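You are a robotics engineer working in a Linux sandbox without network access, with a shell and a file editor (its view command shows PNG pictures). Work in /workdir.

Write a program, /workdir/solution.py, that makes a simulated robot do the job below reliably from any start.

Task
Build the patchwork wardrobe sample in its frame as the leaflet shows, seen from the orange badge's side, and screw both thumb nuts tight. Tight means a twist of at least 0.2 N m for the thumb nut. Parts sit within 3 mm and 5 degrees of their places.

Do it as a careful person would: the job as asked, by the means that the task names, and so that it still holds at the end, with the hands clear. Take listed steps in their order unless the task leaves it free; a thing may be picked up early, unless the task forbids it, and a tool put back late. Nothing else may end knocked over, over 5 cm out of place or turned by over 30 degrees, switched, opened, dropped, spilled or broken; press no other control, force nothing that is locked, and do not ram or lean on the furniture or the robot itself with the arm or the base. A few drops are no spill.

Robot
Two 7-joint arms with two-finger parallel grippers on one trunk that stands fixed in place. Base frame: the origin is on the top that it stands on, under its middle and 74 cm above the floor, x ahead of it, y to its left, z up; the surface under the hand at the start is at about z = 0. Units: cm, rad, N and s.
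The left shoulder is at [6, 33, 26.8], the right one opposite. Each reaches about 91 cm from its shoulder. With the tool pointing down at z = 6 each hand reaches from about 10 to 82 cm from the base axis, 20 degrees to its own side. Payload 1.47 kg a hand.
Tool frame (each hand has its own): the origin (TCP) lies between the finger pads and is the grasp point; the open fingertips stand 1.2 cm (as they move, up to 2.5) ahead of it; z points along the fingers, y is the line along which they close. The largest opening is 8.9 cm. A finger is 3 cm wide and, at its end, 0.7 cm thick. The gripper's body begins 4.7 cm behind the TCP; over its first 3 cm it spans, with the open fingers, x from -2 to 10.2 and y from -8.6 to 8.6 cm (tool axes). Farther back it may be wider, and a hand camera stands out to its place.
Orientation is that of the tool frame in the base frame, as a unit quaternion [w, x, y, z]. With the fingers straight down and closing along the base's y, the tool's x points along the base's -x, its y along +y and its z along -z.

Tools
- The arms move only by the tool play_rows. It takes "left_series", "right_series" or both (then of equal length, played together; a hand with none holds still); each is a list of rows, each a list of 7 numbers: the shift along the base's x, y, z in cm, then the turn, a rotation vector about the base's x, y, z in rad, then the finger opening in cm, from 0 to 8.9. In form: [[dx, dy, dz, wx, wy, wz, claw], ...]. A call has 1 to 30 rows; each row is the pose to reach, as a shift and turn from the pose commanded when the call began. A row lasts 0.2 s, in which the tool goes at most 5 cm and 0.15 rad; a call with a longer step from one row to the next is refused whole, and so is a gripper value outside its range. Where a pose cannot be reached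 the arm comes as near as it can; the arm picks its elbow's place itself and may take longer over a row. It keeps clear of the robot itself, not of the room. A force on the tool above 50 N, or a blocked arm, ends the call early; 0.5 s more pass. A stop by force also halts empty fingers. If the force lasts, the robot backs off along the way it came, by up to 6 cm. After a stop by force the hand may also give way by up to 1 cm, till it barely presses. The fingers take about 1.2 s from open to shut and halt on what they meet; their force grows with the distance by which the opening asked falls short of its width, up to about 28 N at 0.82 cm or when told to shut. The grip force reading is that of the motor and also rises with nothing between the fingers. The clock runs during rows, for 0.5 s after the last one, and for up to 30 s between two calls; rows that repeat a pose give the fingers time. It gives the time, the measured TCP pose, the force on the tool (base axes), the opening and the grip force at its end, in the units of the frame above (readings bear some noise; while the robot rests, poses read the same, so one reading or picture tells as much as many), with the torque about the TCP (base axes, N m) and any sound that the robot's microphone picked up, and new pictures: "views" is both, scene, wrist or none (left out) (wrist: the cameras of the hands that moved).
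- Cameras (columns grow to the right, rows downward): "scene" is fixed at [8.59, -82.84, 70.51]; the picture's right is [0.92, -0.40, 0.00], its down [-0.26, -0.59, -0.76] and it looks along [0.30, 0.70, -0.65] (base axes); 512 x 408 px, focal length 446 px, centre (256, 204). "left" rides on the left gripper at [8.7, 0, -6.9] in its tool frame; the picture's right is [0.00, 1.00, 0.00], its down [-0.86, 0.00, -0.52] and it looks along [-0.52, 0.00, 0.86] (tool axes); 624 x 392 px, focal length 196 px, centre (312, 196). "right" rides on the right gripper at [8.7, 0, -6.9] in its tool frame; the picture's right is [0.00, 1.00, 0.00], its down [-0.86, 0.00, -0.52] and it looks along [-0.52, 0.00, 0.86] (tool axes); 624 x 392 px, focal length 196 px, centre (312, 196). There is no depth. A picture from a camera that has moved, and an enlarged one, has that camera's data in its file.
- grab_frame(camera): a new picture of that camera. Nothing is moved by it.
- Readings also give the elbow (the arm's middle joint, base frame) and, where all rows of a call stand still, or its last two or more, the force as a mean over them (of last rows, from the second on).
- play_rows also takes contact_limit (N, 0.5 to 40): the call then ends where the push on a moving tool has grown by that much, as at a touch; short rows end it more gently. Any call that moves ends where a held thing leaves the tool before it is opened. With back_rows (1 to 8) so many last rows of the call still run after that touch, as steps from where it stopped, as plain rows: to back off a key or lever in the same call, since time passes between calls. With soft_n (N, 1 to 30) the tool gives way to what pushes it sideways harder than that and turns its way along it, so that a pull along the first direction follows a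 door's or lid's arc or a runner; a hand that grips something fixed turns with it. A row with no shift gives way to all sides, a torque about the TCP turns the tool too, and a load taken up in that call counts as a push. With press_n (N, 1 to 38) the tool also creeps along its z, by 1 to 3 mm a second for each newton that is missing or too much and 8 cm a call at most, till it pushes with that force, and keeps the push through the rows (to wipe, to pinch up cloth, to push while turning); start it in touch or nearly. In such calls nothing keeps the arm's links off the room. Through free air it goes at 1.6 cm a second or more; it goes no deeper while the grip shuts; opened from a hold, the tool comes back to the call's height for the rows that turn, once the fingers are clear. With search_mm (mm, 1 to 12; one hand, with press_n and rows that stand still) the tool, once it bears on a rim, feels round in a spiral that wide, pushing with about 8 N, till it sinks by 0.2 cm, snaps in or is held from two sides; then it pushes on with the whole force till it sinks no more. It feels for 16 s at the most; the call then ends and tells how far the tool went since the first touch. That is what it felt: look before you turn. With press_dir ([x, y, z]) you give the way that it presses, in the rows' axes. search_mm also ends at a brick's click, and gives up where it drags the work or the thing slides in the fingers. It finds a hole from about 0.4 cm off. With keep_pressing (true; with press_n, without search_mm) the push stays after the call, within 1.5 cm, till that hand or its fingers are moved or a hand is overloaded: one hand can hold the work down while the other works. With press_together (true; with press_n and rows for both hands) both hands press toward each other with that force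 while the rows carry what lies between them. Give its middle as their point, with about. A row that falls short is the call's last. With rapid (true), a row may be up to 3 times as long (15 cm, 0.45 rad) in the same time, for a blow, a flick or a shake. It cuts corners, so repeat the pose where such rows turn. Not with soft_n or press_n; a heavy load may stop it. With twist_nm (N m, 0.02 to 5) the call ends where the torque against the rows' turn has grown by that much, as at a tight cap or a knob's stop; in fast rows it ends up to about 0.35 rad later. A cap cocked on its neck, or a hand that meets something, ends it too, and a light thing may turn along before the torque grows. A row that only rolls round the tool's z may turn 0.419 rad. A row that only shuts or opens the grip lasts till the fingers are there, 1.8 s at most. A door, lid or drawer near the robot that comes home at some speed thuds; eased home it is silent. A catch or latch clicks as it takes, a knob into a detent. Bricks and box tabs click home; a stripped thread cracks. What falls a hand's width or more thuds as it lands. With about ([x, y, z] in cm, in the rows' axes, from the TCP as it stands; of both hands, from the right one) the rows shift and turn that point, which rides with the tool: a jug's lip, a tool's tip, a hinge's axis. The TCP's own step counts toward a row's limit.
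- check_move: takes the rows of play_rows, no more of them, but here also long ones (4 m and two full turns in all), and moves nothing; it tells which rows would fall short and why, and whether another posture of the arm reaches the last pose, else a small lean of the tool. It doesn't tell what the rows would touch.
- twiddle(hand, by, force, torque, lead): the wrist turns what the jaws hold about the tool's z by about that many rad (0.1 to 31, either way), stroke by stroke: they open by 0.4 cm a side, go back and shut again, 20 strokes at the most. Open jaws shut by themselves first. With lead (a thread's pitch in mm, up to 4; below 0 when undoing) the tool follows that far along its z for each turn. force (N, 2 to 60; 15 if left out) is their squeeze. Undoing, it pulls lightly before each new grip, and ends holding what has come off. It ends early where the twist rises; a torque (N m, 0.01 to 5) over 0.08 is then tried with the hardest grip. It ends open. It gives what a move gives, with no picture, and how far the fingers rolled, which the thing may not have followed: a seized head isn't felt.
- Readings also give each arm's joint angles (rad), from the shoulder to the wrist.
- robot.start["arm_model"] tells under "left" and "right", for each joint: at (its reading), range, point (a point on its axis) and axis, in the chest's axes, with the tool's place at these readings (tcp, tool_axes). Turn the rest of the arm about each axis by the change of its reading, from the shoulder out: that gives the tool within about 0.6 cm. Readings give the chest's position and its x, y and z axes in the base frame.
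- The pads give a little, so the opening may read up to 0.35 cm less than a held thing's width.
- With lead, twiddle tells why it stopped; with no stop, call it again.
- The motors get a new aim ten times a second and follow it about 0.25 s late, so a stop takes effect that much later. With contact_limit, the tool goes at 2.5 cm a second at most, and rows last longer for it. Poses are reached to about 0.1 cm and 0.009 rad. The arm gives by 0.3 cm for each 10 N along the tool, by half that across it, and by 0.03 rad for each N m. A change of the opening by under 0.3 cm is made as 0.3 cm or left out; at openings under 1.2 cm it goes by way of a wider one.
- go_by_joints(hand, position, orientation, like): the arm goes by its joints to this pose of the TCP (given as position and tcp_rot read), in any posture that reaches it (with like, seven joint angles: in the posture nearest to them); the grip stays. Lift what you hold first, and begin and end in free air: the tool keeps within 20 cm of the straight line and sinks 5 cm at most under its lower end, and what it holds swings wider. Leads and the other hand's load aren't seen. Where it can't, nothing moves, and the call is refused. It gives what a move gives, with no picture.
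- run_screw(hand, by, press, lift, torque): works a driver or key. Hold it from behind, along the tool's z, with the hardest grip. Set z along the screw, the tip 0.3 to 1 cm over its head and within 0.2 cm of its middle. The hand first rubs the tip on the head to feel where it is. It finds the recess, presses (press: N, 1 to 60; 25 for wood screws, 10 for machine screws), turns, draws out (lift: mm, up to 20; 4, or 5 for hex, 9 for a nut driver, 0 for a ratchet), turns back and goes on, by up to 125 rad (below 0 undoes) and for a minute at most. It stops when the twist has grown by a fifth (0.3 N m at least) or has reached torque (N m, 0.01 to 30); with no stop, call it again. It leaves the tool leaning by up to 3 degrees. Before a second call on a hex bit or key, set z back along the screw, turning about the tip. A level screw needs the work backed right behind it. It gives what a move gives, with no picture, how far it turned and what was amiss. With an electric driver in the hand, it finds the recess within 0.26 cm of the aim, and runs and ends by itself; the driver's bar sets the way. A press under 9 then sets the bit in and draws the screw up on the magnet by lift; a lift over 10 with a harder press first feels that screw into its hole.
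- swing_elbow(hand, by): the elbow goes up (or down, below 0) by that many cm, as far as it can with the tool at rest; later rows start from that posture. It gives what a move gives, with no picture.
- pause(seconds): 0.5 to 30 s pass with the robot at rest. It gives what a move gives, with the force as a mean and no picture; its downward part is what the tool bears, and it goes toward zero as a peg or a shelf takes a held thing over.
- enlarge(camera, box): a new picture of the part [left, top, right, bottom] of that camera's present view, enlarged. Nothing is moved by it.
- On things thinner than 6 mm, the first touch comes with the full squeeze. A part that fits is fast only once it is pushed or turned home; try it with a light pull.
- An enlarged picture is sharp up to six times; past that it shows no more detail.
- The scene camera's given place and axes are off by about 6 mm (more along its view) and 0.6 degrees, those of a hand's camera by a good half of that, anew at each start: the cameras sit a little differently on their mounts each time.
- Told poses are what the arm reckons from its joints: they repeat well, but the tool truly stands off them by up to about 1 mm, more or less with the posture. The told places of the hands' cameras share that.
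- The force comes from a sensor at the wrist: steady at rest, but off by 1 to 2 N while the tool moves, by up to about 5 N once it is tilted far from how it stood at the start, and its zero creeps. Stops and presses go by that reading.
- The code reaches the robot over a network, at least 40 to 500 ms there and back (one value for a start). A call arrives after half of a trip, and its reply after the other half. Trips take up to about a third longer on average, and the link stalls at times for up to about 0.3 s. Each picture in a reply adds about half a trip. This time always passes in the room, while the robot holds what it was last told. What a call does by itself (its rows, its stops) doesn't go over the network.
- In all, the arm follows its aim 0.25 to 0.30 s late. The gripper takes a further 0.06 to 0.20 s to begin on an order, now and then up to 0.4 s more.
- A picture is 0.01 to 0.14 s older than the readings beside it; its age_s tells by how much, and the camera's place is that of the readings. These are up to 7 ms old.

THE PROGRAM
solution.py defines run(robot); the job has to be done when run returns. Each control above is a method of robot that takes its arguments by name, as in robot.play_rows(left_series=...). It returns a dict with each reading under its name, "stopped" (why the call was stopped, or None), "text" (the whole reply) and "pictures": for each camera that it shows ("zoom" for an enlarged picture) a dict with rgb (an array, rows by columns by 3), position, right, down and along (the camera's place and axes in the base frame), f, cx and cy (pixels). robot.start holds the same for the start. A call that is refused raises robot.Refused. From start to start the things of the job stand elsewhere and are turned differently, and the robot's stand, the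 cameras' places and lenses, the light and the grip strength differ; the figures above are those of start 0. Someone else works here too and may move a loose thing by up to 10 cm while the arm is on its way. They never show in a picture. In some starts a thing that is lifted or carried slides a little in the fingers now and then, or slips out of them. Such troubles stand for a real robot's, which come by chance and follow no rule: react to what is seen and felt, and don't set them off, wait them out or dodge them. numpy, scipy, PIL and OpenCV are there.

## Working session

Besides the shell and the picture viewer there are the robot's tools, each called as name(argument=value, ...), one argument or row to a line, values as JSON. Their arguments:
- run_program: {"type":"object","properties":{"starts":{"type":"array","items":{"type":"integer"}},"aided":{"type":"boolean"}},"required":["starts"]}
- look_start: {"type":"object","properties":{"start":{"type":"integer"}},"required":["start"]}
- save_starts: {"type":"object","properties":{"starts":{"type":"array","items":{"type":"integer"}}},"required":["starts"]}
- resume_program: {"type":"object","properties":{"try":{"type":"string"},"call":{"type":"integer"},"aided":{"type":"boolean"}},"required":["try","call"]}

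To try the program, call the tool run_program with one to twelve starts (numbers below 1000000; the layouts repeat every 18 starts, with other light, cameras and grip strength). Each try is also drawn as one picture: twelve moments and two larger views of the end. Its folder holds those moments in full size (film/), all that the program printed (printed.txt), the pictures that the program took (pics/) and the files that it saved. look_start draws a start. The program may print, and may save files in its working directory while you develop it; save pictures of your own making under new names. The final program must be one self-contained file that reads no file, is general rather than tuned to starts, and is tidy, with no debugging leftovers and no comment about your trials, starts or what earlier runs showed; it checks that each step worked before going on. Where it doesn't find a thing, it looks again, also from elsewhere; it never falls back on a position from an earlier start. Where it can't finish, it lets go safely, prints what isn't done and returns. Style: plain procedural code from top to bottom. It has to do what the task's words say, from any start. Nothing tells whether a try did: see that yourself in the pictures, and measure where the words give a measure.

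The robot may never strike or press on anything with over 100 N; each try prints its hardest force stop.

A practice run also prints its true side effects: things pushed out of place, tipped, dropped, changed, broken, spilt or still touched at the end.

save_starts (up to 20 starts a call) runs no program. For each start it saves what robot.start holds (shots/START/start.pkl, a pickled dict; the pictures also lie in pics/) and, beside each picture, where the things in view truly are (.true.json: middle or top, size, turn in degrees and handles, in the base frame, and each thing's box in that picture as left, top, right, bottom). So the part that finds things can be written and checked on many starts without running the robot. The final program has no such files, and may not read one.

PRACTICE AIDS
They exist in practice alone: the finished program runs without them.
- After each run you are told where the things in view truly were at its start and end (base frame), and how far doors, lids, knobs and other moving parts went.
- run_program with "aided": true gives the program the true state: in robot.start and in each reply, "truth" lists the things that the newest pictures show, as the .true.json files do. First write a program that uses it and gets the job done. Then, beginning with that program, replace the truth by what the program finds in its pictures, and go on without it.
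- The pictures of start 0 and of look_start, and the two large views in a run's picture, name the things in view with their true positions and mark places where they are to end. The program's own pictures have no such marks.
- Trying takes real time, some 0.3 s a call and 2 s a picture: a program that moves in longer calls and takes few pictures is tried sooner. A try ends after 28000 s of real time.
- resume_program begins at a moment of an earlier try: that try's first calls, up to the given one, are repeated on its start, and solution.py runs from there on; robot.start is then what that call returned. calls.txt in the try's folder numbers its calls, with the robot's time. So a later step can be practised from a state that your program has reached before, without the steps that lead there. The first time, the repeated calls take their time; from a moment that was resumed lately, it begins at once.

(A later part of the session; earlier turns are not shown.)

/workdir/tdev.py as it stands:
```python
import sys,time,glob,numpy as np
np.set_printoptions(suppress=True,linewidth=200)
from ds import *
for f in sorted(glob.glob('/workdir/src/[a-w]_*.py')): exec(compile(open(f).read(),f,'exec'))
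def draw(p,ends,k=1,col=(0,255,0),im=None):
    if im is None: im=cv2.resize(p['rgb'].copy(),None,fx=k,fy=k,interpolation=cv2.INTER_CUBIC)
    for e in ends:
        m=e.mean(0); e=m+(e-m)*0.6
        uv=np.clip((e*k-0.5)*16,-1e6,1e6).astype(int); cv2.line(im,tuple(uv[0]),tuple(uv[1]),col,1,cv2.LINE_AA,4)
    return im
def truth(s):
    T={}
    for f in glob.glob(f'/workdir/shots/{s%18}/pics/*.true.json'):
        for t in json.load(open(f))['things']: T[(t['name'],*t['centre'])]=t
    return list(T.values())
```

```bash
cd /workdir && cat src/i_build.py src/m_right.py
```

```text
# ---------------------------------------------------------------- building

LOWEST_IN_BAY = 11.0    # below this height of the TCP the camera would meet the stile
NUT_RUN = 37.0          # how far a nut turns from the top of its stud down to the rail
DIP = 0.17              # the tilt with which a bar's first end enters its groove


def measure_frame(hand, shape, box):
    """How far a piece of the frame, given in the frame's axes, is from where it is expected; and how well it shows."""
    def outline(figures, picture):
        return posed(shape, frame) + [*figures, 0]

    frame = in_frame(hand, [0, 0, 0])
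    pictures = zoom_pictures(hand, posed(box, frame))
    figures, share = fit_outline(pictures, outline, [0, 0], [0.3, 0.3], [(0.4, 0.1), (0.1, 0.07), (0, 0.07)])
    print("FRAME", figures.round(2), round(share, 2))  # DEV
    return np.r_[figures, 0], share


def upright_shift(hand, number):
    """How far the top of a post (-3, 3) or stile (-1, 1) stands from where it is expected."""
    top = np.array([0, number * BAY_PITCH / 2, STILE_TOP])
    shape = post_top(np.sign(number)) if abs(number) == 3 else part_top("stile") + top
    shift, share = measure_frame(hand, shape, cube(top, [3, 3, 1]))
    check(share > 0.5, "the top of an upright is not seen where it belongs")
    return shift


def camera_side(hand, seat):
    """1 if the camera stands out to the frame's left when a part is in this seat, -1 if to its right."""
    return round(seat[1][:, 0] @ heading(state["frame"][hand][1] + np.pi / 2))


def true_seat(plan):
    """Measures the held part and, from just beside the frame, where its seat really is."""
    hand, seat, (kind, _, bay) = plan["hand"], plan["seat"], plan["step"]
    poses = before_seat(plan, seat)
    check(measure_held(poses) or measure_held(poses), f"the {kind} is not seen clearly in the hand")
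    if kind == "stile":
        shift, share = measure_frame(hand, frame_base(), cube([0, bay * BAY_PITCH / 2, SILL], [4, 5, 0]))
    elif kind == "nut":
        top = np.array([0, 1.5 * BAY_PITCH * bay, STUD_TOP])
        shift, share = measure_frame(hand, ring(*top, 0.21), cube(top, [2, 2, 2]))
    else:
        shift, share = upright_shift(hand, 2 * bay + camera_side(hand, seat)), 1.0
    return shifted(seat, shift * (share > 0.45))


def feel_in(find_seat, rise, step):
    """Lowers the held part from this high onto its seat; where it misses, measures again and tries round about."""
    hand, kind = state["held"]["hand"], state["held"]["part"]["kind"]
    near, far = ([step * size * heading(angle) for angle in np.arange(count) * 2 * np.pi / count]
                 for size, count in ((1, 6), (1.8, 10)))
    for shifts in ([0], [0, *near[::2]], [0, *near[1::2]], far[::2], far[1::2]):
        seat = find_seat()
        for shift in shifts:
            settle(hand, tool_for(shifted(seat, shift + rise * UP)))
            above = state["aim"][hand]
            touched = play(hand, straight([above, shifted(above, -(rise + 0.6) * UP)], 0.2), contact_limit=5.0)
            left = measured(hand)[0][2] - tool_for(seat)[0][2]
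            print("  feel", np.round(shift, 2), round(left, 2), state["reply"][hand + "_wrist_force"], bool(touched))  # DEV
            check_grip()
            if touched and abs(left) < 0.35:
                return
            move(hand, *above)
        move(hand, *shifted(above, 2 * UP))
    raise Trouble(f"the {kind} did not go home")


def slide_in(seat):
    """Dips a bar's end under the camera into its groove, pushes it home there, levels the bar and slides it down.

    Tells whether the bar was felt to stand on its seat; the lowest ones glide the last of the way by themselves.
    """
    def dipped(gap, height, tilt):
        axes = seat[1] @ turn([0, tilt, 0])
        return tool_for((web - gap * along + height * UP - axes @ corner, axes))

    hand, kind = state["held"]["hand"], state["held"]["part"]["kind"]
    along, corner = seat[1][:, 0], np.array([SIZE[kind][0] / 2, 0, -SIZE[kind][2]])
    web = seat[0] * [1, 1, 0] + 5.56 * along
    home = tool_for(seat)
    short = max(LOWEST_IN_BAY - home[0][2], 0)
    move(hand, *dipped(0.2, STUD_TOP + 0.3, DIP))
    check_grip()
    dip = (straight([state["aim"][hand], dipped(0.2, 21.0, DIP)], 0.5)
           + straight([dipped(0.2, 21.0, DIP), dipped(0.2, 19.9, DIP)], 0.2))
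    level = straight([dip[-1], dipped(-0.04, 19.9, 0.07), dipped(-0.07, 19.9, 0), dipped(0.06, 19.3, 0)], 0.2, 0.02)
    stopped = play(hand, dip, contact_limit=5.0) or play(hand, level, contact_limit=15.0)
    print("  level", state["reply"][hand + "_wrist_force"], stopped)  # DEV
    check(not stopped, f"the {kind} did not enter its grooves")
    left, _ = descend(hand, shifted(home, short * UP), 8.0, 0 if short else 0.25)
    check(left < 0.9, f"the {kind} stuck on its way down")
    return not short and abs(left) < 0.15 and holds_part()


def tighten(hand, seat):
    """Lets go of the nut on its stud, takes it anew and runs it down until the wrist feels it tight."""
    centre, opening = compose(measured(hand), state["held"]["pose"])[0], state["held"]["opening"]
    let_go(0)
    grip, rolled, stopped = np.r_[centre[:2], seat[0][2] + FINGERTIP - GRIP_DEPTH["nut"]], 0.0, None
    while rolled < 2 * NUT_RUN and not stopped:
        settle(hand, (grip - 0.1 * min(rolled, NUT_RUN) / (2 * np.pi) * UP, eased_wrist(hand, 0.8)))
        state["reply"] = robot.twiddle(hand=hand, by=13.0, force=15.0, torque=0.3, lead=1.0)
        state["aim"][hand], state["claw"][hand] = measured(hand), opening
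        rolled, stopped = rolled + state["reply"]["fingers rolled"], state["reply"]["stopped"]
        print("  twiddle", stopped and stopped[-20:], measured(hand)[0], round(rolled, 1), state["reply"][hand + "_joint angles"], state["reply"][hand + "_elbow"])  # DEV
    move(hand, *backed(state["aim"][hand], HOVER))
    move(hand, state["aim"][hand][0], eased_wrist(hand, 0.8))
    check("torque asked for" in (stopped or "") and rolled > NUT_RUN / 2, "the nut did not come tight on the rail")


def is_seated(hand, kind, seat):
    """Looks from the front whether a bar's top edges lie as low as they should."""
    def outline(figures, picture):
        return posed(edges, shifted(seat, figures[0] * UP))

    edges = np.concatenate([strokes([[-1.2, y, 0], [4, y, 0]], 0.5) for y in (BEVEL - 0.5, 0.5 - BEVEL)])
    position, axes = state["aim"][hand]
    above = np.r_[position[:2], max(position[2], 28.0)]
    beside = np.r_[compose(seat, grip_on(kind)["holding"])[0][:2], 28.0] - 10 * heading(state["frame"][hand][1])
    play(hand, straight([(position, axes), (above, axes), (beside, seat[1] @ pointing_down(0))], 2.5))
    pictures = zoom_pictures(hand, posed(cube([1.4, 0, 0], [6.2, 3, 1]), seat))
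    (rise,), share = fit_outline(pictures, outline, [0], [0.3], [(0.15, 0.15), (0, 0.15)])
    print("SEATED", round(rise, 2), round(share, 2))  # DEV
    return share > 0.6 and abs(rise) < 0.5


def press_down(hand, kind, seat):
    """Pushes a bar that may have stuck in its grooves down with the shut fingers."""
    position, axes = compose(seat, backed((0.8 * heading(0), pointing_down(0)), FINGERTIP))
    state["claw"][hand] = 0.0
    move(hand, np.r_[state["aim"][hand][0][:2], 32.0])
    move(hand, np.r_[position[:2], 32.0], axes)
    descend(hand, (np.r_[position[:2], max(position[2], LOWEST_IN_BAY)], axes), 12.0, 0.2)
    move(hand, np.r_[position[:2], 32.0])
    state["claw"][hand] = grip_on(kind)["opening"]


def set_in(plan):
    """Brings the held part into its seat in the frame."""
    hand, seat, (kind, _, bay) = plan["hand"], plan["seat"], plan["step"]
    carry(before_seat(plan, seat)[0])
    if kind == "nut":
        feel_in(lambda: true_seat(plan), 1.2, 0.11)
        tighten(hand, seat)
    elif kind == "stile":
        feel_in(lambda: true_seat(plan), 2.7, 0.13)
        let_go(HOVER)
        upright_shift(hand, bay)
    elif kind == "rail":
        feel_in(lambda: true_seat(plan), STUD_TOP - POST_TOP + 0.4, 0.13)
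        let_go(HOVER)
    else:
        seat = true_seat(plan)
        try:
            felt = slide_in(seat)
        except Trouble:
            felt = False
            if holds_part():
                raise
        let_go(max(28.0 - state["aim"][hand][0][2], 0))
        if not (felt or is_seated(hand, kind, seat)):
            press_down(hand, kind, seat)
            check(is_seated(hand, kind, seat), f"the {kind} is not in its seat")
    state["done"].append(plan["step"])
    state["seated"].append((kind, seat))
    state.update(lost=None, failed=[], tries=0)


# ---------------------------------------------------------------- setting a fallen part upright again

LEANS = (0, 0.3, -0.3, 0.55, -0.55, -0.8, -1.0)    # about the tool's y; the camera limits them one way


def faces_up(part):
    """The turns of a part's axes that put z through a face that looks up."""
    return [face for face in FACES.as_matrix().round() if (part["pose"][1] @ face)[2, 2] > 0.5]


def grips_on_fallen(part, leans):
    """Grips over whichever faces of a part look up, at several places along them."""
    kind, grips = part["kind"], []
    for face in faces_up(part):
        length, width, _ = np.abs(SIZE[kind] @ face)
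        offsets = (0, 2.3, -2.3, 3.8, -3.8) if length > 10 else (0,)
        grips += [grip_on(kind, offset, lean, 0, face, shallow)
                  for offset in offsets for lean in leans for shallow in (0, 0.3) if width < 7.5]
    return grips


def grips_on_knob(part):
    """Grips across a fallen nut's knob, whose middle comes just inside the pads, so that the hand can lean far."""
    grips = []
    for face, lean, aside in product(faces_up(part), (0, 0.25, -0.25, 0.5, -0.5), (0, 0.45, -0.45, 0.9, -0.9)):
        axes = face @ turn([0, lean, 0]) @ pointing_down(0)
        pose = -0.575 * UP - axes @ [aside, 0, FINGERTIP - 0.4], axes
        if face[2, 1] == 0:
            grips.append(dict(grip_on("nut"), coming=pose, holding=pose, by_top=False, depth=2.0, cost=0.3 * abs(aside)))
    return grips


def meetings(way, step):
    """How the other hand can take a part over by its top: its grip, and the part's pose in the air; the best first."""
    giver, taker, kind = way["hand"], OTHER[way["hand"]], step[0]
    giving, found = posed(hand_shape(way["opening"]), way["holding"]), []
    faces = [np.diag(signs) for signs in ([1, 1, 1], [-1, -1, 1], [1, -1, -1], [-1, 1, -1])]
    for face, offset in product(faces[:2], [0]) if kind == "stile" else product(faces, [1.2, -1.2, 2.3, -2.3]):
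        grip = grip_on(kind, offset, face=face)
        one, other = way["holding"][1][:, 2], grip["holding"][1][:, 2]
        room = min(cdist(giving, posed(hand_shape(grip["opening"]), backed(grip["holding"], back))).min()
                   for back in (0, 3, 6))
        if abs(one @ other) > 0.6 or room < 1.2:
            continue
        across, down = ((one + s * other) / np.linalg.norm(one + s * other) for s in (-1, 1))
        for yaw, place in product((0, 0.4, -0.4), ([28, 0, 36], [36, 0, 38])):
            side = heading(yaw - SIDE[giver] * np.pi / 2)
            axes = np.column_stack([side, -UP, np.cross(side, -UP)]) @ [across, down, np.cross(across, down)]
            pose = place - axes @ (way["holding"][0] + grip["holding"][0]) / 2, axes
            tools = (giver, compose(pose, way["holding"])), (taker, compose(pose, grip["holding"]))
            if all(in_reach(hand, *tool) for hand, tool in tools):
                cost = sum(strain(hand, tool) + 0.1 * wrist_roll(hand, *tool) ** 2 for hand, tool in tools)
                taken = dict(grip_on(kind, offset), hand=taker, part=way["part"], step=step)
                found.append((cost + 2 / min(room, 3) + grip["cost"], grip, taken, pose))
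    return [option[1:] for option in sorted(found, key=lambda option: option[0])]


def stile_seats(way):
    """The free sockets that a hand can bring a stile to, each with its step."""
    return [(step, seat) for step in next_steps() for seat in seats(way["hand"], step)
            if all(in_reach(way["hand"], *pose) for pose in before_seat(way, seat))]


def plan_hand_over(step, part):
    """A plan to take a lying part as it lies and to pass it to the other hand, or None."""
    grips = [grip for grip in grips_on_fallen(part, LEANS[:3]) if step[0] != "nut" and not grip["by_top"]]
    for way in ways_to_take(part, grips)[:30]:
        options = meetings(way, step)
        if options and (step[0] != "stile" or stile_seats(options[0][1])) and can_take(way):
            return dict(way, step=step, then=hand_over)
    return None


def hand_over(plan):
    """Holds the part up for the other hand, which takes it by its top and brings it on."""
    giver, taker, kind = plan["hand"], OTHER[plan["hand"]], plan["step"][0]
    relax(taker)
    for grip, taken, pose in meetings(plan, plan["step"]):
        take = compose(pose, grip["holding"])
        if can_carry(tool_for(pose)):
            carry(tool_for(pose))
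            if can_follow(taker, route(taker, state["aim"][taker], backed(take, HOVER), 33.0) + [take]):
                break
    else:
        raise Trouble("the hands cannot meet")
    state["claw"][taker] = grip["opening"] + 0.6
    travel(taker, backed(take, HOVER))
    check_grip()
    pictures = zoom_pictures(taker, corners_of(kind, pose, 1.5))
    tip = backed(measured(giver), 0.5 - fingertip(plan["width"]))
    sags = [compose(compose(tip, (0 * UP, turn([0, sag, 0]))), compose(inverse(tip), pose))
            for sag in (0, 0.1, -0.1, 0.2, -0.2)]
    fits = [fit_pose(pictures, kind, guess, 0.5, 0.04) for guess in sags]
    seen, share = max(fits, key=lambda fit: fit[1])
    print("! OVER", kind, ((seen[0] - pose[0]) @ pose[1]).round(2), turn_vector(pose[1].T @ seen[1]).round(2), np.round([f[1] for f in fits], 2))  # DEV
    check(share > 0.4, f"the {kind} is not seen clearly in the other hand")
    take = compose(seen, grip["holding"])
    move(taker, *backed(take, 1.5 + GRIP_DEPTH[kind]))
    stopped = move(taker, *take, step=0.4, rest=1, contact_limit=6.0) or set_claw(taker, 0.0)
    print("  over", stopped, state["reply"][taker + "_wrist_force"], state["reply"][giver + "_wrist_force"], finger_gap(taker))  # DEV
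    if stopped or abs(finger_gap(taker) - grip["width"]) > 0.4:
        set_claw(taker, grip["opening"] + 0.6)
        move(taker, *backed(take, HOVER))
        raise Trouble(f"the {taker} hand did not get hold of the {kind}")
    let_go(HOVER)
    state["held"] = dict(taken, pose=inverse(taken["holding"]))
    park(giver)
    if kind == "stile":
        for step, seat in stile_seats(taken):
            if can_carry(*before_seat(taken, seat)):
                return set_in(dict(taken, step=step, seat=seat))
        raise Trouble("the stile cannot be brought to a socket")
    return put_down(taken)


def laid_axes(way, lean=0.0):
    """The held part's axes when the tool leans by that much."""
    return turn([0, lean, 0]) @ pointing_down(0) @ way["holding"][1].T


def tipping_cost(way, lean):
    """A price for letting a nut go with the tool at this lean: low if it is near upright and near the table."""
    axes = laid_axes(way, lean)
    fingers = posed(hand_shape(way["opening"]), way["holding"]) @ axes[2]
    return 0.3 * max((part_shape("nut") @ axes[2]).min() + 0.3 - fingers.min(), 0) - axes[2, 2]


def lay_down(plan):
    """Lays the held part on a handy spot; a nut is tipped as far toward upright as the hand can lean."""
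    if plan["part"]["kind"] == "nut":
        leans = sorted(LEANS, key=lambda lean: tipping_cost(plan, lean))
    else:
        leans = [max(LEANS, key=lambda lean: np.abs(laid_axes(plan, lean)[2]).max())]
    poses = (pose for lean in leans for pose in islice(free_poses(plan["part"], laid_axes(plan, lean)), 150))
    pose = lower_onto_table(poses)
    state["lost"] = plan["part"], pose[0]


def plan_lay_down(step, part):
    """A plan to take a fallen part in any way and to lay it on a handy spot, or None."""
    if step[0] == "nut":
        ways = ways_to_take(part, grips_on_knob(part))
        ways.sort(key=lambda way: way["cost"] + 8 * min(tipping_cost(way, lean) for lean in LEANS))
    else:
        ways = ways_to_take(part, grips_on_fallen(part, LEANS[:5]))
    return next((dict(way, step=step, then=lay_down) for way in ways if can_take(way)), None)


def pulls_on(part):
    """Shifts along the table, each with a price: low if it takes the part past its neighbours to an open, handy place."""
    boxes, points, pulls = obstacles(part), posed(part_shape(part["kind"]), part["pose"]), []
    wedged = min(clearance(points, boxes), 0)
    for length, angle in product((4.0, 8.0), np.arange(16) * np.pi / 8):
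        pull = length * heading(angle)
        way = clearance(np.concatenate([points + share * pull for share in np.linspace(0.1, 1, 10)]), boxes)
        middle = points.mean(0) + pull
        awkward = min(abs(polar(hand, middle)[0] - 42) for hand in HANDS) + 2 * max(18 - middle[0], 0)
        room = min(clearance(points + pull, boxes), 3) + 0.5 * open_table(points + pull).clip(0, 3).mean()
        pulls.append((6 * max(wedged - way - 0.1, 0) + 0.1 * awkward - room, pull))
    return sorted(pulls, key=lambda pull: pull[0])[:4]


def presses_on(part):
    """Poses in which the shut fingers bear on a part's upper face, each with a price."""
    size, (position, axes) = np.array(SIZE[part["kind"]]), part["pose"]
    face = max(FACES.as_matrix(), key=lambda face: (axes @ face)[2, 2])
    yaw = box_round(part["kind"], part["pose"])[1]
    leans = [0 * UP] + [0.4 * heading(angle) for angle in np.arange(4) * np.pi / 2]
    for shift, bearing, lean in product(((0, 0), (0.3, 0), (-0.3, 0), (0, 0.3), (0, -0.3)),
                                        yaw + np.arange(8) * np.pi / 4, leans):
        spot = position + axes @ ((face @ [*shift, 0.5] - UP / 2) * size)
        tool = pointing_down(bearing) @ turn(lean)
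        lowest = tool @ (np.sign(-tool[2].round(3)) * [1.5, 0.7, 0])
        if spot[2] < 12:
            yield 2 * np.linalg.norm(lean) + any(shift), backed((spot - lowest, tool), FINGERTIP)


def drag_out(parts):
    """Presses on one of these parts, which the fingers cannot get round, and draws it toward open table."""
    options = []
    for part in parts:
        boxes, pulls = obstacles(part), pulls_on(part)
        for hand, (cost, pose) in product(HANDS, presses_on(part)):
            cost += cost_to_reach(hand, pose, 0.0, boxes) / 2 + cost_of_failures(hand, pose)
            options += [(cost + price + cost_to_reach(hand, shifted(pose, pull), 0.0, boxes) / 2, part, hand, pose, pull)
                        for price, pull in pulls if cost < np.inf]
    for cost, part, hand, pose, pull in sorted(options, key=lambda option: option[0])[:150]:
        park(OTHER[hand])
        there = route(hand, state["aim"][hand], backed(pose, HOVER), 33.0)
        if cost < np.inf and can_follow(hand, there + [pose, shifted(pose, pull)]):
            break
    else:
        raise Trouble(f"the {parts[0]['kind']} lies out of the fingers' reach")
    print("! DRAG", part["kind"], hand, pose[0].round(1), pull.round(1), round(cost, 1))  # DEV
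    state["claw"][hand], state["lost"] = 0.0, (part, pose[0] + pull)
    state["failed"].append((hand, pose))
    travel(hand, backed(pose, HOVER))
    check(not move(hand, *backed(pose, 2.0), contact_limit=6.0), f"the hand met something on its way to the {part['kind']}")
    descend(hand, pose, 3.0, 0.6)
    move(hand, state["aim"][hand][0] + pull, step=0.3, press_n=7.0, press_dir=[0.0, 0.0, -1.0])
    move(hand, *backed(measured(hand), HOVER))
```

```bash
cd /workdir && cat src/w_run.py src/x_dev.py src/y_drill.py drill.sh build.sh mkresume.py
```

```text
# ---------------------------------------------------------------- the job

MOST_TRIES = 25    # of things done in a row without a further part going in


def get_ready():
    """Notes the start, and brings both hands up with their wrists away from their stops."""
    start = robot.start
    state.update({"reply": start, "held": None, "lost": None, "surveys": 0, "surveyed": False, "done": [], "seated": [],
                  "failed": [], "trying": None, "tries": 0, "far edge": 99.0,
                  "parts": [], "empty stands": [], "frame": {}, "aim": {}, "claw": {}, "mount": {}, "lens": {}})
    for hand in HANDS:
        state["aim"][hand], state["claw"][hand], state["mount"][hand] = measured(hand), WIDE_OPEN, np.zeros(6)
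        state["lens"][hand] = {key: start["pictures"][hand][key] for key in ("f", "cx", "cy")}
    for hand in HANDS:
        move(hand, np.r_[state["aim"][hand][0][:2], 38.0], eased_wrist(hand, 0.4))


def steps_left():
    left = [step for steps in LEAFLET for step in steps]
    for step in state["done"]:
        left.remove(step)
    return left


def missing_parts():
    """Kind and colour of the parts that are still to go in and whose places are not known."""
    known = Counter((part["kind"], part["colour"]) for part in state["parts"])
    return list((Counter(step[:2] for step in steps_left()) - known).elements())


def next_steps():
    """What is left to do of the leaflet's first unfinished step."""
    done = len(state["done"])
    for steps in LEAFLET:
        if done < len(steps):
            return [step for step in steps if step not in state["done"][len(state["done"]) - done:]]
        done -= len(steps)
    return []


def survey():
    """Looks over the table, each time from other places, for the frame and the missing parts."""
    shift = 0.12 * (state["surveys"] % 3)
    state["surveys"] += 1
    pictures = look_round(shift)
    badge = find_badge(pictures)
    check(badge or len(state["frame"]) == 2, "the badge was not found")
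    if badge and (len(state["frame"]) < 2 or np.linalg.norm(in_frame("right", [-3, 0, 0])[0][:2] - badge[:2]) > 2):
        for hand in HANDS[::-1]:
            calibrate(hand, badge, pictures)
    map_table(pictures)
    state["parts"] += find_parts(pictures, missing_parts())
    missing = missing_parts()
    print("SURVEY missing", missing, [(p["kind"], round(float(p["score"]), 2)) for p in state["parts"][-3:]])  # DEV
    if "first pictures" not in state:
        state["first pictures"], state["first shift"] = pictures, shift
        state["first parts"] = [(part["kind"], part["colour"], part["pose"]) for part in state["parts"]]
    elif missing:
        state["lost"] = dict(kind=missing[0][0], colour=missing[0][1]), state["frame"]["right"][0]
    state["surveyed"] = True


def find_lost():
    part, near = state["lost"]
    forget(part)
    if not search(part, near):
        print(f"The {part['kind']} was not found again.")
    state["lost"] = None


def make_plan(steps):
    """The simplest plan that brings a part of these steps nearer to its seat, or None."""
    plan = plan_direct(steps)
    for planner, step in product((plan_detour, plan_hand_over, plan_lay_down), steps):
        for part in parts_for(step):
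            if plan is None and (planner is plan_detour or part["rest"] == "fallen"):
                plan = planner(step, part)
    return plan


def do_one(steps):
    """Brings one part of these steps into the frame, or at least into a handier place."""
    for hand in HANDS:
        relax(hand)
    plan = make_plan(steps)
    if plan is None:
        parts = [part for step in steps for part in parts_for(step) if part["rest"] != "stand"]
        check(parts, "no part for the next step is at hand")
        drag_out(parts)
        return
    print("!" * (plan["part"]["rest"] == "fallen") + "PLAN", plan["step"], plan["hand"], plan["part"]["pose"][0].round(1), round(plan["cost"], 1), plan["then"].__name__, state["reply"]["time"])  # DEV
    state["trying"] = plan["hand"], pick_pose(plan)
    if aim_at(plan):
        pick_up(plan)
        plan["then"](plan)


def draw_back():
    """After a mishap: takes the hands straight up, with what they hold clear of the grooves, then in from the other arm."""
    held = state["held"]
    hang = SIZE[held["part"]["kind"]][2] if held and held["part"]["kind"] in BARS else 0
    for hand in HANDS:
        position = state["aim"][hand][0]
        if holding(hand) and state["lost"]:
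            state["lost"] = held["part"], position
        move(hand, np.r_[position[:2], max(min(28.5 + hang, highest(polar(hand, position)[0])), position[2])])
        position = state["aim"][hand][0]
        if polar(OTHER[hand], position)[0] < 30 or np.hypot(*position[:2]) < 20:
            move(hand, position + [8, 8 * SIDE[hand], 0])


def set_aside():
    """Frees the hand after a mishap: a stile goes into an empty stand, anything else onto the table."""
    def find_stand():
        carry(tool_for(shifted(stand, 8 * UP)))
        measure_held([state["aim"][held["hand"]]])
        return stand

    held = state["held"]
    park(OTHER[held["hand"]])
    if not holds_part():
        let_go(0)
    elif not held["by_top"]:
        lay_down(held)
    elif held["part"]["kind"] != "stile":
        put_down(held)
    else:
        stands = [(number, compose(pose, (0 * UP, turn(turned * UP))))
                  for number, pose in enumerate(state["empty stands"]) for turned in (0, np.pi)]
        stands = [(number, pose) for number, pose in stands
                  if in_reach(held["hand"], *tool_for(pose)) and can_carry(tool_for(shifted(pose, 8 * UP)), tool_for(pose))]
        check(stands, "no empty stand is in reach")
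        number, stand = stands[-1]
        feel_in(find_stand, 3.5, 0.15)
        let_go(HOVER)
        state["parts"].append(dict(held["part"], pose=state["empty stands"].pop(number), rest="stand"))
        state["lost"] = None


def carry_on():
    """Does the next thing that is due."""
    if state["held"]:
        set_aside()
    elif state["lost"]:
        find_lost()
    elif not state["surveyed"]:
        survey()
    else:
        do_one(next_steps())


def let_down():
    """Lowers the held part until it bears on whatever is under it, and lets go."""
    hand = state["held"]["hand"]
    position, axes = state["aim"][hand]
    descend(hand, (np.r_[position[:2], FINGERTIP], axes), 4.0)
    let_go(HOVER)


def works(action, *arguments):
    """Tries an action and tells whether it went through."""
    try:
        action(*arguments)
    except (Trouble, robot.Refused, ValueError) as trouble:
        if isinstance(trouble, ValueError) and not isinstance(trouble, robot.Refused): print("Trace", traceback.format_exc()[-1000:])  # DEV
        print("Mishap:", trouble)
        return False
    return True


def run(the_robot):
    global robot
    robot = the_robot
    get_ready()
    while next_steps() and state["tries"] < MOST_TRIES + 3 * bool(state["held"]):
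        state["trying"], state["tries"] = None, state["tries"] + 1
        if not works(carry_on):
            state["surveyed"] &= bool(state["lost"] or state["held"])
            state["failed"] += [state["trying"]] * bool(state["trying"])
            works(draw_back)
    if state["held"]:
        works(let_down)
    for hand in HANDS:
        works(park, hand)
    left = [f"{colour} {kind} ({('middle', 'left', 'right')[side]})" for kind, colour, side in steps_left()]
    print("Not done: " + ", ".join(left) if left else "Done: the wardrobe is built and both nuts are tight.")

# ---- DEV harness
import pickle, copy, traceback
np.set_printoptions(suppress=True, linewidth=200)
LOG, SHOTS, TEXT, BRIEF, HOOK = [], [], [], [], []


class Counting:
    def __init__(self, r):
        self.r, self.n, self.start, self.Refused = r, 0, r.start, r.Refused

    def __getattr__(self, name):
        def call(**k):
            self.n += 1
            reply = getattr(self.r, name)(**k)
            why = reply.get("stopped") or ""
            if "limit at" in why or "blocked" in why:
                h = k.get("hand") or ("left" if "left_series" in k else "right")
                print("!HIT", [f.name for f in traceback.extract_stack()[-6:-1]][::-1], h, reply[h + "_position"], why[20:80], reply[h + "_elbow"])
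            for key, p in (reply.get("pictures") or {}).items():
                p["file"] = f"{self.n:03d}_{key}"
            return reply
        return call


def _slim(x):
    if isinstance(x, dict):
        return {k: _slim(v) for k, v in x.items() if k not in ("rgb", "pictures", "choices", "then")}
    if isinstance(x, (list, tuple)):
        return type(x)(_slim(v) for v in x)
    return x


def _state(full=False):
    return _slim({k: v for k, v in state.items() if full or k not in ("free spots", "bare", "room", "first pictures")})


_print, _run, _zoom, _get_ready = print, run, zoom_pictures, get_ready


def print(*a, end="\n"):
    line = " ".join(str(x) for x in a)
    TEXT.append(f"[{robot.n}] " + line + end)
    if line != "Mishap: injected" and line.startswith(("Mishap", "left", "Trace", "Not done", "Done", "The ", "!")) or line.startswith("SURVEY missing [("):
        BRIEF.append(f"[{robot.n}] " + line[:1100 if line.startswith("Trace") else 170 if line.startswith("!HIT") else 100])


def zoom_pictures(*a, **k):
    pictures = _zoom(*a, **k)
    SHOTS.append((_slim(pictures), {"reply": _slim(state["reply"])}))
    return pictures


def _logged(f, tag=None, full=False):
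    def g(*a):
        entry = dict(tag=tag or f.__name__, args=_slim(a), call=robot.n, state=_state(full))
        if f.__name__ in ("find_parts", "newly_filled", "best_fit"):
            entry["pictures"] = entry["args"][0]
        n = len(SHOTS)
        try:
            return f(*a)
        finally:
            if not full:
                entry["shots"] = SHOTS[n:]
            LOG.append(entry)
    g.__name__ = f.__name__
    return g


measure_part, measure_held, measure_frame, is_seated, hand_over, best_fit = map(_logged, (measure_part, measure_held, measure_frame, is_seated, hand_over, best_fit))
find_parts, newly_filled = _logged(find_parts, None, True), _logged(newly_filled, None, True)
do_one, find_lost, set_aside = (_logged(f, "step", True) for f in (do_one, find_lost, set_aside))


def get_ready():
    if robot.start["time"] < 1:
        return _get_ready()
    saved = pickle.load(open("/workdir/resume.pkl", "rb"))
    state.update({"tries": 0}, **saved["state"])
    robot.n = saved["call"]
    for hook in HOOK:
        hook()


def run(r):
    try:
        _run(Counting(r))
    except SystemExit:
        pass
    except Exception:
        print("Trace", traceback.format_exc()[-1000:])
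    open("dev.txt", "w").write("".join(TEXT))
    _print("\n".join(BRIEF if len(BRIEF) < 32 else BRIEF[:24] + ["..."] + BRIEF[-6:]))
    LOG.sort(key=lambda e: e["call"])
    pickle.dump(LOG, open("log.pkl", "wb"))
# ---- DEV drill: injected drops
RNG, _as_rows, _play, _set_in, _pick_up, FIRED, ARMED, COUNT = None, as_rows, play, set_in, pick_up, [], [], Counter()
MODE = "MODE_X"
LEAFLET, TIMES = {"stile": (LEAFLET[:1], 2), "rail": ([LEAFLET[6]], 4), "nut": ([LEAFLET[7][:1], LEAFLET[7][1:]], 4),
                  "bars": (LEAFLET[:4], 1), "big": ([LEAFLET[0], LEAFLET[6], LEAFLET[7]], 1)}[MODE][0] + [], \
                 {"stile": 2, "rail": 4, "nut": 4, "bars": 1, "big": 1}[MODE]
ALL = [s for steps in [[("stile", "metal", 1), ("stile", "metal", -1)],
           [("tall", "dark", 1), ("medium", "red", 0), ("medium", "white", -1)], STRIPS,
           [("medium", "brown", 1), ("tall", "white", 0), ("low", "brown", -1)], STRIPS,
           [("low", "white", 1), ("low", "dark", 0), ("tall", "red", -1)],
           [("rail", "metal", 0)], [("nut", "black", 1), ("nut", "black", -1)]] for s in steps]


def steps_left():
    left = list(ALL)
    for step in state["done"]:
        left.remove(step)
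    return left


def _due(plan):
    return COUNT[len(state["done"])] < TIMES and not (MODE == "bars" and plan["step"][0] == "stile")


def as_rows(hand, poses):
    rows = _as_rows(hand, poses)
    if ARMED and "play" in [f.name for f in traceback.extract_stack()] and state["held"] and len(rows) > 4:
        ARMED.clear(); COUNT[len(state["done"])] += 1; state["tries"] = 0; state["failed"] = []; state["trying"] = None
        k = int(RNG.integers(1, len(rows) - 2)); rows = rows[:k + 3]
        for row in rows[k:]: row[6] = state["held"]["width"] + 1.5
        FIRED.append(f"!INJECT {state['held']['part']['kind']} {poses[k][0].round()}")
    return rows


def play(hand, poses, **options):
    for first in range(0, len(poses), 30):
        stopped = _play(hand, poses[first:first + 30], **options)
        if FIRED: print(FIRED.pop()); raise Trouble("injected")
        if stopped: return stopped


def pick_up(plan):
    global RNG
    RNG = RNG or np.random.default_rng(int(robot.start["pictures"]["scene"]["rgb"].sum()))
    ARMED[:] = [1] * (plan["then"].__name__ == "set_in" and _due(plan) and RNG.random() < 0.3)
    _pick_up(plan)


def set_in(plan):
    if _due(plan):
        ARMED[:] = [1]
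        carry(before_seat(plan, plan["seat"])[0])
    elif MODE in ("rail", "nut"):
        print("left: drill done"); raise SystemExit
    _set_in(plan)
#!/bin/bash
cd /workdir; sed "s/MODE_X/$1/" src/y_drill.py | cat src/x_dev.py - > /tmp/dev.py; ./build.sh /tmp/dev.py
#!/bin/bash
# build.sh [extra file]  : concatenates the sources
cd /workdir; cat src/[a-w]_*.py $1 > solution.py; python3 -m pyflakes solution.py 2>/dev/null; python3 -c "import ast;ast.parse(open('solution.py').read())"
# mkresume.py RUN [CALL]
from ov import *
d,L=getlog(sys.argv[1]); S=[e for e in L if e['tag']=='step']
if len(sys.argv)<3: print([e['call'] for e in S])
else:
    e=[e for e in S if e['call']==int(sys.argv[2])][0]; st=e['state']
    if 'path' not in st['first pictures'][0]:
        st['first pictures']=[x for x in L if x['tag']=='find_parts'][0]['pictures']
    st['first pictures']=[withrgb(d,p) for p in st['first pictures']]
    pickle.dump(dict(call=e['call'],state=st),open('/workdir/resume.pkl','wb')); print(len(st['done']),'done')
```

```bash
cd /workdir && cat t29.py proto.py t24.py ov.py | head -120; ls runs | tail -15; grep -v -E "CANNOT|ELBOW" runs/036_start133/dev.txt | grep -E "SEARCH|like|Mishap|PLAN" | head -60
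```

```text
# dataset of logged best_fit calls -> /workdir/fits.pkl (index only)
import os
from ov import *
import re
out=[]
for d in sorted(glob.glob('/workdir/runs/0[23]*')):
    r=d.split('/')[-1]
    if int(r[:3])<22 or not os.path.exists(d+'/log.pkl') or not os.path.exists(d+'/dev.txt'): continue
    for l in open(d+'/dev.txt'):
        m=re.match(r'\[(\d+)\] ! SEARCH (\w+) (\[.*?\]) (\[.*?\]) ([\d.]+)',l)
        if m: out.append((r,int(m[1]),m[2],m[3],m[4],float(m[5])))
pickle.dump(out,open('fits.pkl','wb'))
print(len(out))
for o in out:
    if o[5]<0.62 and not (o[0]=='034_start133' and o[1]>700): print(*o)
from ov import *
def random_turns(chance, count, tilt):
    return (Rotation.from_rotvec(chance.normal(size=(count, 3)) * [tilt, tilt, 0])
            * Rotation.from_rotvec(chance.uniform(-np.pi, np.pi, (count, 1)) * UP) * FACES[chance.integers(24, size=count)])

def climb(rate, middles, turns, size, steps, chance, keep):
    scores = rate(middles, turns)
    for step in steps:
        best = np.argsort(-scores)[:keep(step)]
        middles, turns, scores = middles[best], turns[best], scores[best]
        moved = middles + step * chance.normal(size=middles.shape) * 0.6
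        turned = turns * Rotation.from_rotvec(step * chance.normal(size=middles.shape) / (np.roll(size, 1) + np.roll(size, 2)) * 2)
        tried = rate(moved, turned)
        better = tried > scores
        middles[better], scores = moved[better], np.maximum(tried, scores)
        turns = Rotation.from_quat(np.where(better[:, None], turned.as_quat(), turns.as_quat()))
    return middles, turns, scores

def edge_maps(picture, colour, blur):
    colours = cv2.GaussianBlur(np.log(picture["rgb"].astype(np.float32) + 10), (0, 0), 1.0)
    doubled = ((cv2.Scharr(colours, -1, 1, 0) + 1j * cv2.Scharr(colours, -1, 0, 1)) ** 2).sum(2)
    doubled /= cv2.dilate(np.abs(doubled), np.ones((5, 5))) + EPS
    maps = np.float32(np.dstack([doubled.real, doubled.imag, np.abs(doubled)]))
    maps = cv2.GaussianBlur(maps, (0, 0), blur) * (0.9 * blur)
    maps /= np.maximum(maps[..., 2:], 1)
    like = cv2.GaussianBlur(np.float32(likeness(colours - state["table"][picture["hand"]], colour) * ~looks_bare(colours - state["table"][picture["hand"]])), (0, 0), blur)
    return np.dstack([maps, like])
EPS=1.0; WI=0.5; WC=0.5
def edge_guesses(pictures, kind, colour, middle, N=20000):
    size, chance = np.array(SIZE[kind]), np.random.default_rng(0)
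    ends, sides = [], []
    for axis in np.eye(3):
        for one, other in product((-1, 1), repeat=2):
            side = one * np.roll(axis, 1) + other * np.roll(axis, 2)
            line = strokes([(side - axis) * size / 2, (side + axis) * size / 2], max(size) / 4.9)
            ends.append(line); sides += [side] * len(line)
    ends, sides = np.concatenate(ends), np.array(sides)
    inside = np.stack(np.meshgrid(*(np.linspace(-0.3 * s, 0.3 * s, 3) if s > 2.5 else [0] for s in size)), -1).reshape(-1, 3)
    points = np.concatenate([ends[:, 0], ends[:, 1], inside]); n = len(ends)
    def rate(middles, turns):
        axes = turns.as_matrix(); spots = np.float32(middles[:, None] + points @ axes.transpose(0, 2, 1)); score = 0
        for picture, field in zip(pictures, fields):
            eye = ((picture["position"] - middles)[:, None] @ axes)
            shown = (eye * sides > size / 2).any(2)
            pixels = project(picture, spots)
            along = (pixels[:, n:2 * n] - pixels[:, :n]) @ [1, 1j]
            wanted = -(along / (np.abs(along) + 1e-6)) ** 2
            mid = (pixels[:, :n] + pixels[:, n:2 * n]) / 2
            v = sample(field, np.concatenate([mid, pixels[:, 2 * n:]], 1))
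            edge = ((v[:, :n, 0] * wanted.real + v[:, :n, 1] * wanted.imag) * shown * in_view(picture, mid)).sum(1) / shown.sum(1)
            score += edge - WI * (min(size[1:].max(),2.8) > 2.5) * v[:, n:, 2].mean(1) + WC * v[:, n:, 3].mean(1)
        lowest = middles[:, 2] - np.abs(axes[:, 2]) @ size / 2
        return score / len(pictures) - 0.1 * (np.maximum(-lowest, 0) + np.maximum(lowest - 1.7, 0))
    turns = random_turns(chance, N, 0.25)
    middles = middle + chance.normal(size=(N, 3)) * 2.5
    middles[:, 2] = np.abs(turns.as_matrix()[:, 2]) @ size / 2 + chance.uniform(0, 1.7, N)
    scale = np.median([p["f"] / np.linalg.norm(p["position"] - middle) for p in pictures])
    for blur, steps in ((0.45, np.geomspace(0.9, 0.35, 25)), (0.22, np.geomspace(0.35, 0.15, 25)), (0.1, np.geomspace(0.15, 0.04, 30))):
        fields = [edge_maps(p, colour, blur * scale) for p in pictures]
        middles, turns, scores = climb(rate, middles, turns, size, steps, chance, lambda step: int(300 + 3000 * step ** 2))
    found = []
    for i in np.argsort(-scores):
        pose = compose((middles[i], turns[i].as_matrix()), (size[2] / 2 * UP, np.eye(3)))
        if all(unlike(kind, pose, other) > 0.6 for _, other in found):
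            found.append((scores[i], pose))
    return found

LOGS={}
def load(r,call):
    if r not in LOGS: LOGS.clear(); LOGS[r]=getlog(r)
    d,L=LOGS[r]; e=[e for e in L if e['tag']=='best_fit' and e['call']==call][0]
    state.update(e['state']); P=[withrgb(d,p) for p in e['pictures']]; _,kind,G=e['args']
    return P,kind,G,state['lost'][0]['colour']
if __name__=='__main__':
  for a in sys.argv[1:]:
    r,cs=a.split(':')
    for c in cs.split(','):
        P,kind,G,colour=load(r,int(c)); t=time.time()
        F=edge_guesses(P,kind,colour,corners_of(kind,G[0]).mean(0)); print(r[4:],c,kind,colour,end=" ")
        for s,p in F[:1]:
            pose,share=fit_pose(P,kind,p,0.3,0.08); print('   ',round(float(s),2),corners_of(kind,pose).mean(0).round(1),pose[1][2].round(2),round(share,2))
# replay logged searches:  t24.py RUN[:lo:hi]...
from ov import *
for r in sys.argv[1:]:
    r,lo,hi=(r.split(':')+[0,1e9])[:3] if ':' in r else (r,0,1e9)
    d,L=getlog(r); first=firstpics(d,L)
    for e in L:
        if not float(lo)<=e['call']<=float(hi): continue
        if e['tag']=='newly_filled':
            state.update(e['state']); state['first pictures']=first; S=[withrgb(d,p) for p in e['pictures']]; _,part,corner,counts=e['args']; t=time.time()
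            C=likely_poses(part['kind'],newly_filled(S,part,corner,counts),corner); out=[]
            for s,p in C:
                if all(unlike(part['kind'],p,q)>3 for _,q in out) and len(out)<3: out.append((s,p))
            print(r[4:],e['call'],part['kind'],[(round(float(s),2),corners_of(part['kind'],p).mean(0).round(1).tolist()) for s,p in out])
        if e['tag']=='best_fit':
            P=[withrgb(d,p) for p in e['pictures']]; _,kind,G=e['args']
            pose,share=best_fit(P,kind,G); print('   ',e['call'],len(P),corners_of(kind,pose).mean(0).round(2),pose[1][2].round(2),round(share,2),end=' '); could_be(part,pose,P)
from tdev import *
def getlog(run):
    d=glob.glob(f'/workdir/runs/{run}*')[0]; L=pickle.load(open(d+'/log.pkl','rb'))
    fs=sorted([f for f in glob.glob(d+'/pics/*.json') if 'true' not in f],key=lambda f:int(f.split('/')[-1].split('_')[0]))
    K=np.array([[*j['position'],*j['right'],j['cx']/50,j['cy']/50,j['f']/50] for j in (json.load(open(f)) for f in fs)]); at=0
    ps=[p for e in L for p in e.get('pictures',[])+[q for s,_ in e.get('shots',[]) for q in s]]; seen={}
    for p in sorted(ps,key=lambda p:int(p['file'].split('_')[0])):
        if p['file'] not in seen:
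032_start107
032_start108
032_start109
032_start114
033_start114
034_start126
034_start127
034_start130
034_start132
034_start133
034_start135
034_start139
034_start143
035_start127
036_start133
[530]   like [1. 1. 1. 1.] 10.9
[530] ! SEARCH medium [ 26.  -41.4   2.1] [ 0.   -1.   -0.01] 0.84 0.0
[530]   like [1. 1. 1. 1.] 10.9
[531] !PLAN ('medium', 'brown', 1) right [ 28.1 -42.1   2.1] 2.2 hand_over 861.3
[543] Mishap: the right hand did not get to [33. -3. 38.]: stopped in row 1 (right hand): the held thing left the tool; the commanded pose is now the measured one
[616]   like [1. 1. 1. 1.] 13.9
[616] ! SEARCH medium [ 25.  -44.4   2. ] [-0.01 -1.   -0.02] 0.86 0.0
[616]   like [1. 1. 1. 1.] 13.9
[617] !PLAN ('medium', 'brown', 1) right [ 27.  -45.3   2.1] 2.0 hand_over 970.3
[645] Mishap: the way down to the table is blocked
[658] PLAN ('medium', 'brown', 1) left [17.   0.1  4.4] 1.2 set_in 1055.5
[681] PLAN ('strip', 'brass', 1) left [ 18.2 -10.4   1.2] 0.8 set_in 1093.6
[691] Mishap: the left hand did not get to [30. -0. 28.]: stopped in row 11 (left hand): the held thing left the tool; the commanded pose is now the measured one
[762]   like [0.96 1.   0.8 ] 11.7
[762] ! SEARCH strip [23.9 -6.1  0.5] [-0.  0. -1.] 0.82 0.0
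[762]   like [0.96 1.   0.8 ] 11.7
[766] PLAN ('strip', 'brass', 1) right [23.9 -6.1  1.1] 1.1 set_in 1215.4
[779] Mishap: the right hand did not get to [30. -0. 28.]: stopped in row 4 (right hand): the held thing left the tool; the commanded pose is now the measured one
[855]   like [1.   0.83 0.96 1.  ] 0.1
[855] ! SEARCH strip [34.1 -9.9  1.9] [-0.03  1.    0.05] 0.66 0.0
[855]   like [1.   0.83 0.96 1.  ] 0.1
[868]   like [1.   0.9  0.89 1.  ] 7.1
[868] ! SEARCH strip [ 37.9 -41.4   0.8] [ 0.   -0.96 -0.28] 0.55 0.0
[868]   like [1.   0.9  0.89 1.  ] 7.1
[879]   like [1.   0.89 0.36] 5.2
[879] ! SEARCH strip [31.2 -7.   7.4] [ 0.99  0.01 -0.13] 0.42 0.0
[879]   like [1.   0.89 0.36] 5.2
[893]   like [1.   0.99 0.9  0.92] 5.6
[893] ! SEARCH strip [38.8 17.9 -0.1] [-0.01  0.16 -0.99] 0.59 0.0
[893]   like [1.   0.99 0.9  0.92] 5.6
[906]   like [0.93 1.   0.97 1.  ] 13.3
[906] ! SEARCH strip [52.6 22.9  0.6] [0.01 0.86 0.51] 0.57 0.0
[906]   like [0.93 1.   0.97 1.  ] 13.3
[920]   like [1.   0.86 0.93 1.  ] 0.1
[920] ! SEARCH strip [34.1 -9.9  2. ] [ 0.02  1.   -0.06] 0.65 0.0
[920]   like [1.   0.86 0.93 1.  ] 0.1
[928] PLAN ('strip', 'brass', 1) left [10.2  6.1  1.2] 2.3 set_in 1493.8
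[955] PLAN ('strip', 'brass', 0) left [ 23.  -23.9   1.2] 2.3 set_in 1536.4
[979] !PLAN ('strip', 'brass', -1) right [34.6 -9.4  2. ] 4.9 hand_over 1586.3
[1003] Mishap: the left hand did not get to [20. -2. 12.]: stopped in row 12 (left hand): the held thing left the tool; the commanded pose is now the measured one
[1076]   like [0.84 0.99 0.97 0.96] 9.9
[1076] ! SEARCH strip [48.  21.6  0.6] [ 0.   -0.85 -0.53] 0.56 0.0
[1076]   like [0.84 0.99 0.97 0.96] 9.9
[1089]   like [1.   0.92 0.91 1.  ] 7.2
[1089] ! SEARCH strip [ 37.9 -41.4   0.8] [0.01 0.96 0.29] 0.54 0.0
[1089]   like [1.   0.92 0.91 1.  ] 7.2
[1102]   like [0.53 0.62 0.51 0.56] -1.1
[1102] ! SEARCH strip [ 40.  -10.8   2.5] [ 0.01  1.   -0.06] 0.55 1.0
[1102]   like [0.53 0.62 0.51 0.56] -1.1
[1117]   like [0.99 0.96 0.9  0.95] 9.0
[1117] ! SEARCH strip [48.1 20.5  0.7] [-0.  0.  1.] 0.61 0.0
[1117]   like [0.99 0.96 0.9  0.95] 9.0
[1130]   like [1.   1.   0.91 0.93] 9.8
[1130] ! SEARCH strip [47.8 21.5  0.7] [-0.  0. -1.] 0.61 0.0
[1130]   like [1.   1.   0.91 0.93] 9.8
[1143]   like [0.86 0.95 0.84 0.97] 14.0
[1143] ! SEARCH strip [53.3 23.1  0.7] [ 0. -0.  1.] 0.68 0.0
[1143]   like [0.86 0.95 0.84 0.97] 14.0
[1145] PLAN ('strip', 'brass', -1) left [53.3 23.1  1.3] 1.7 set_in 1876.1
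[1150] Mishap: the strip is not where it was seen
```

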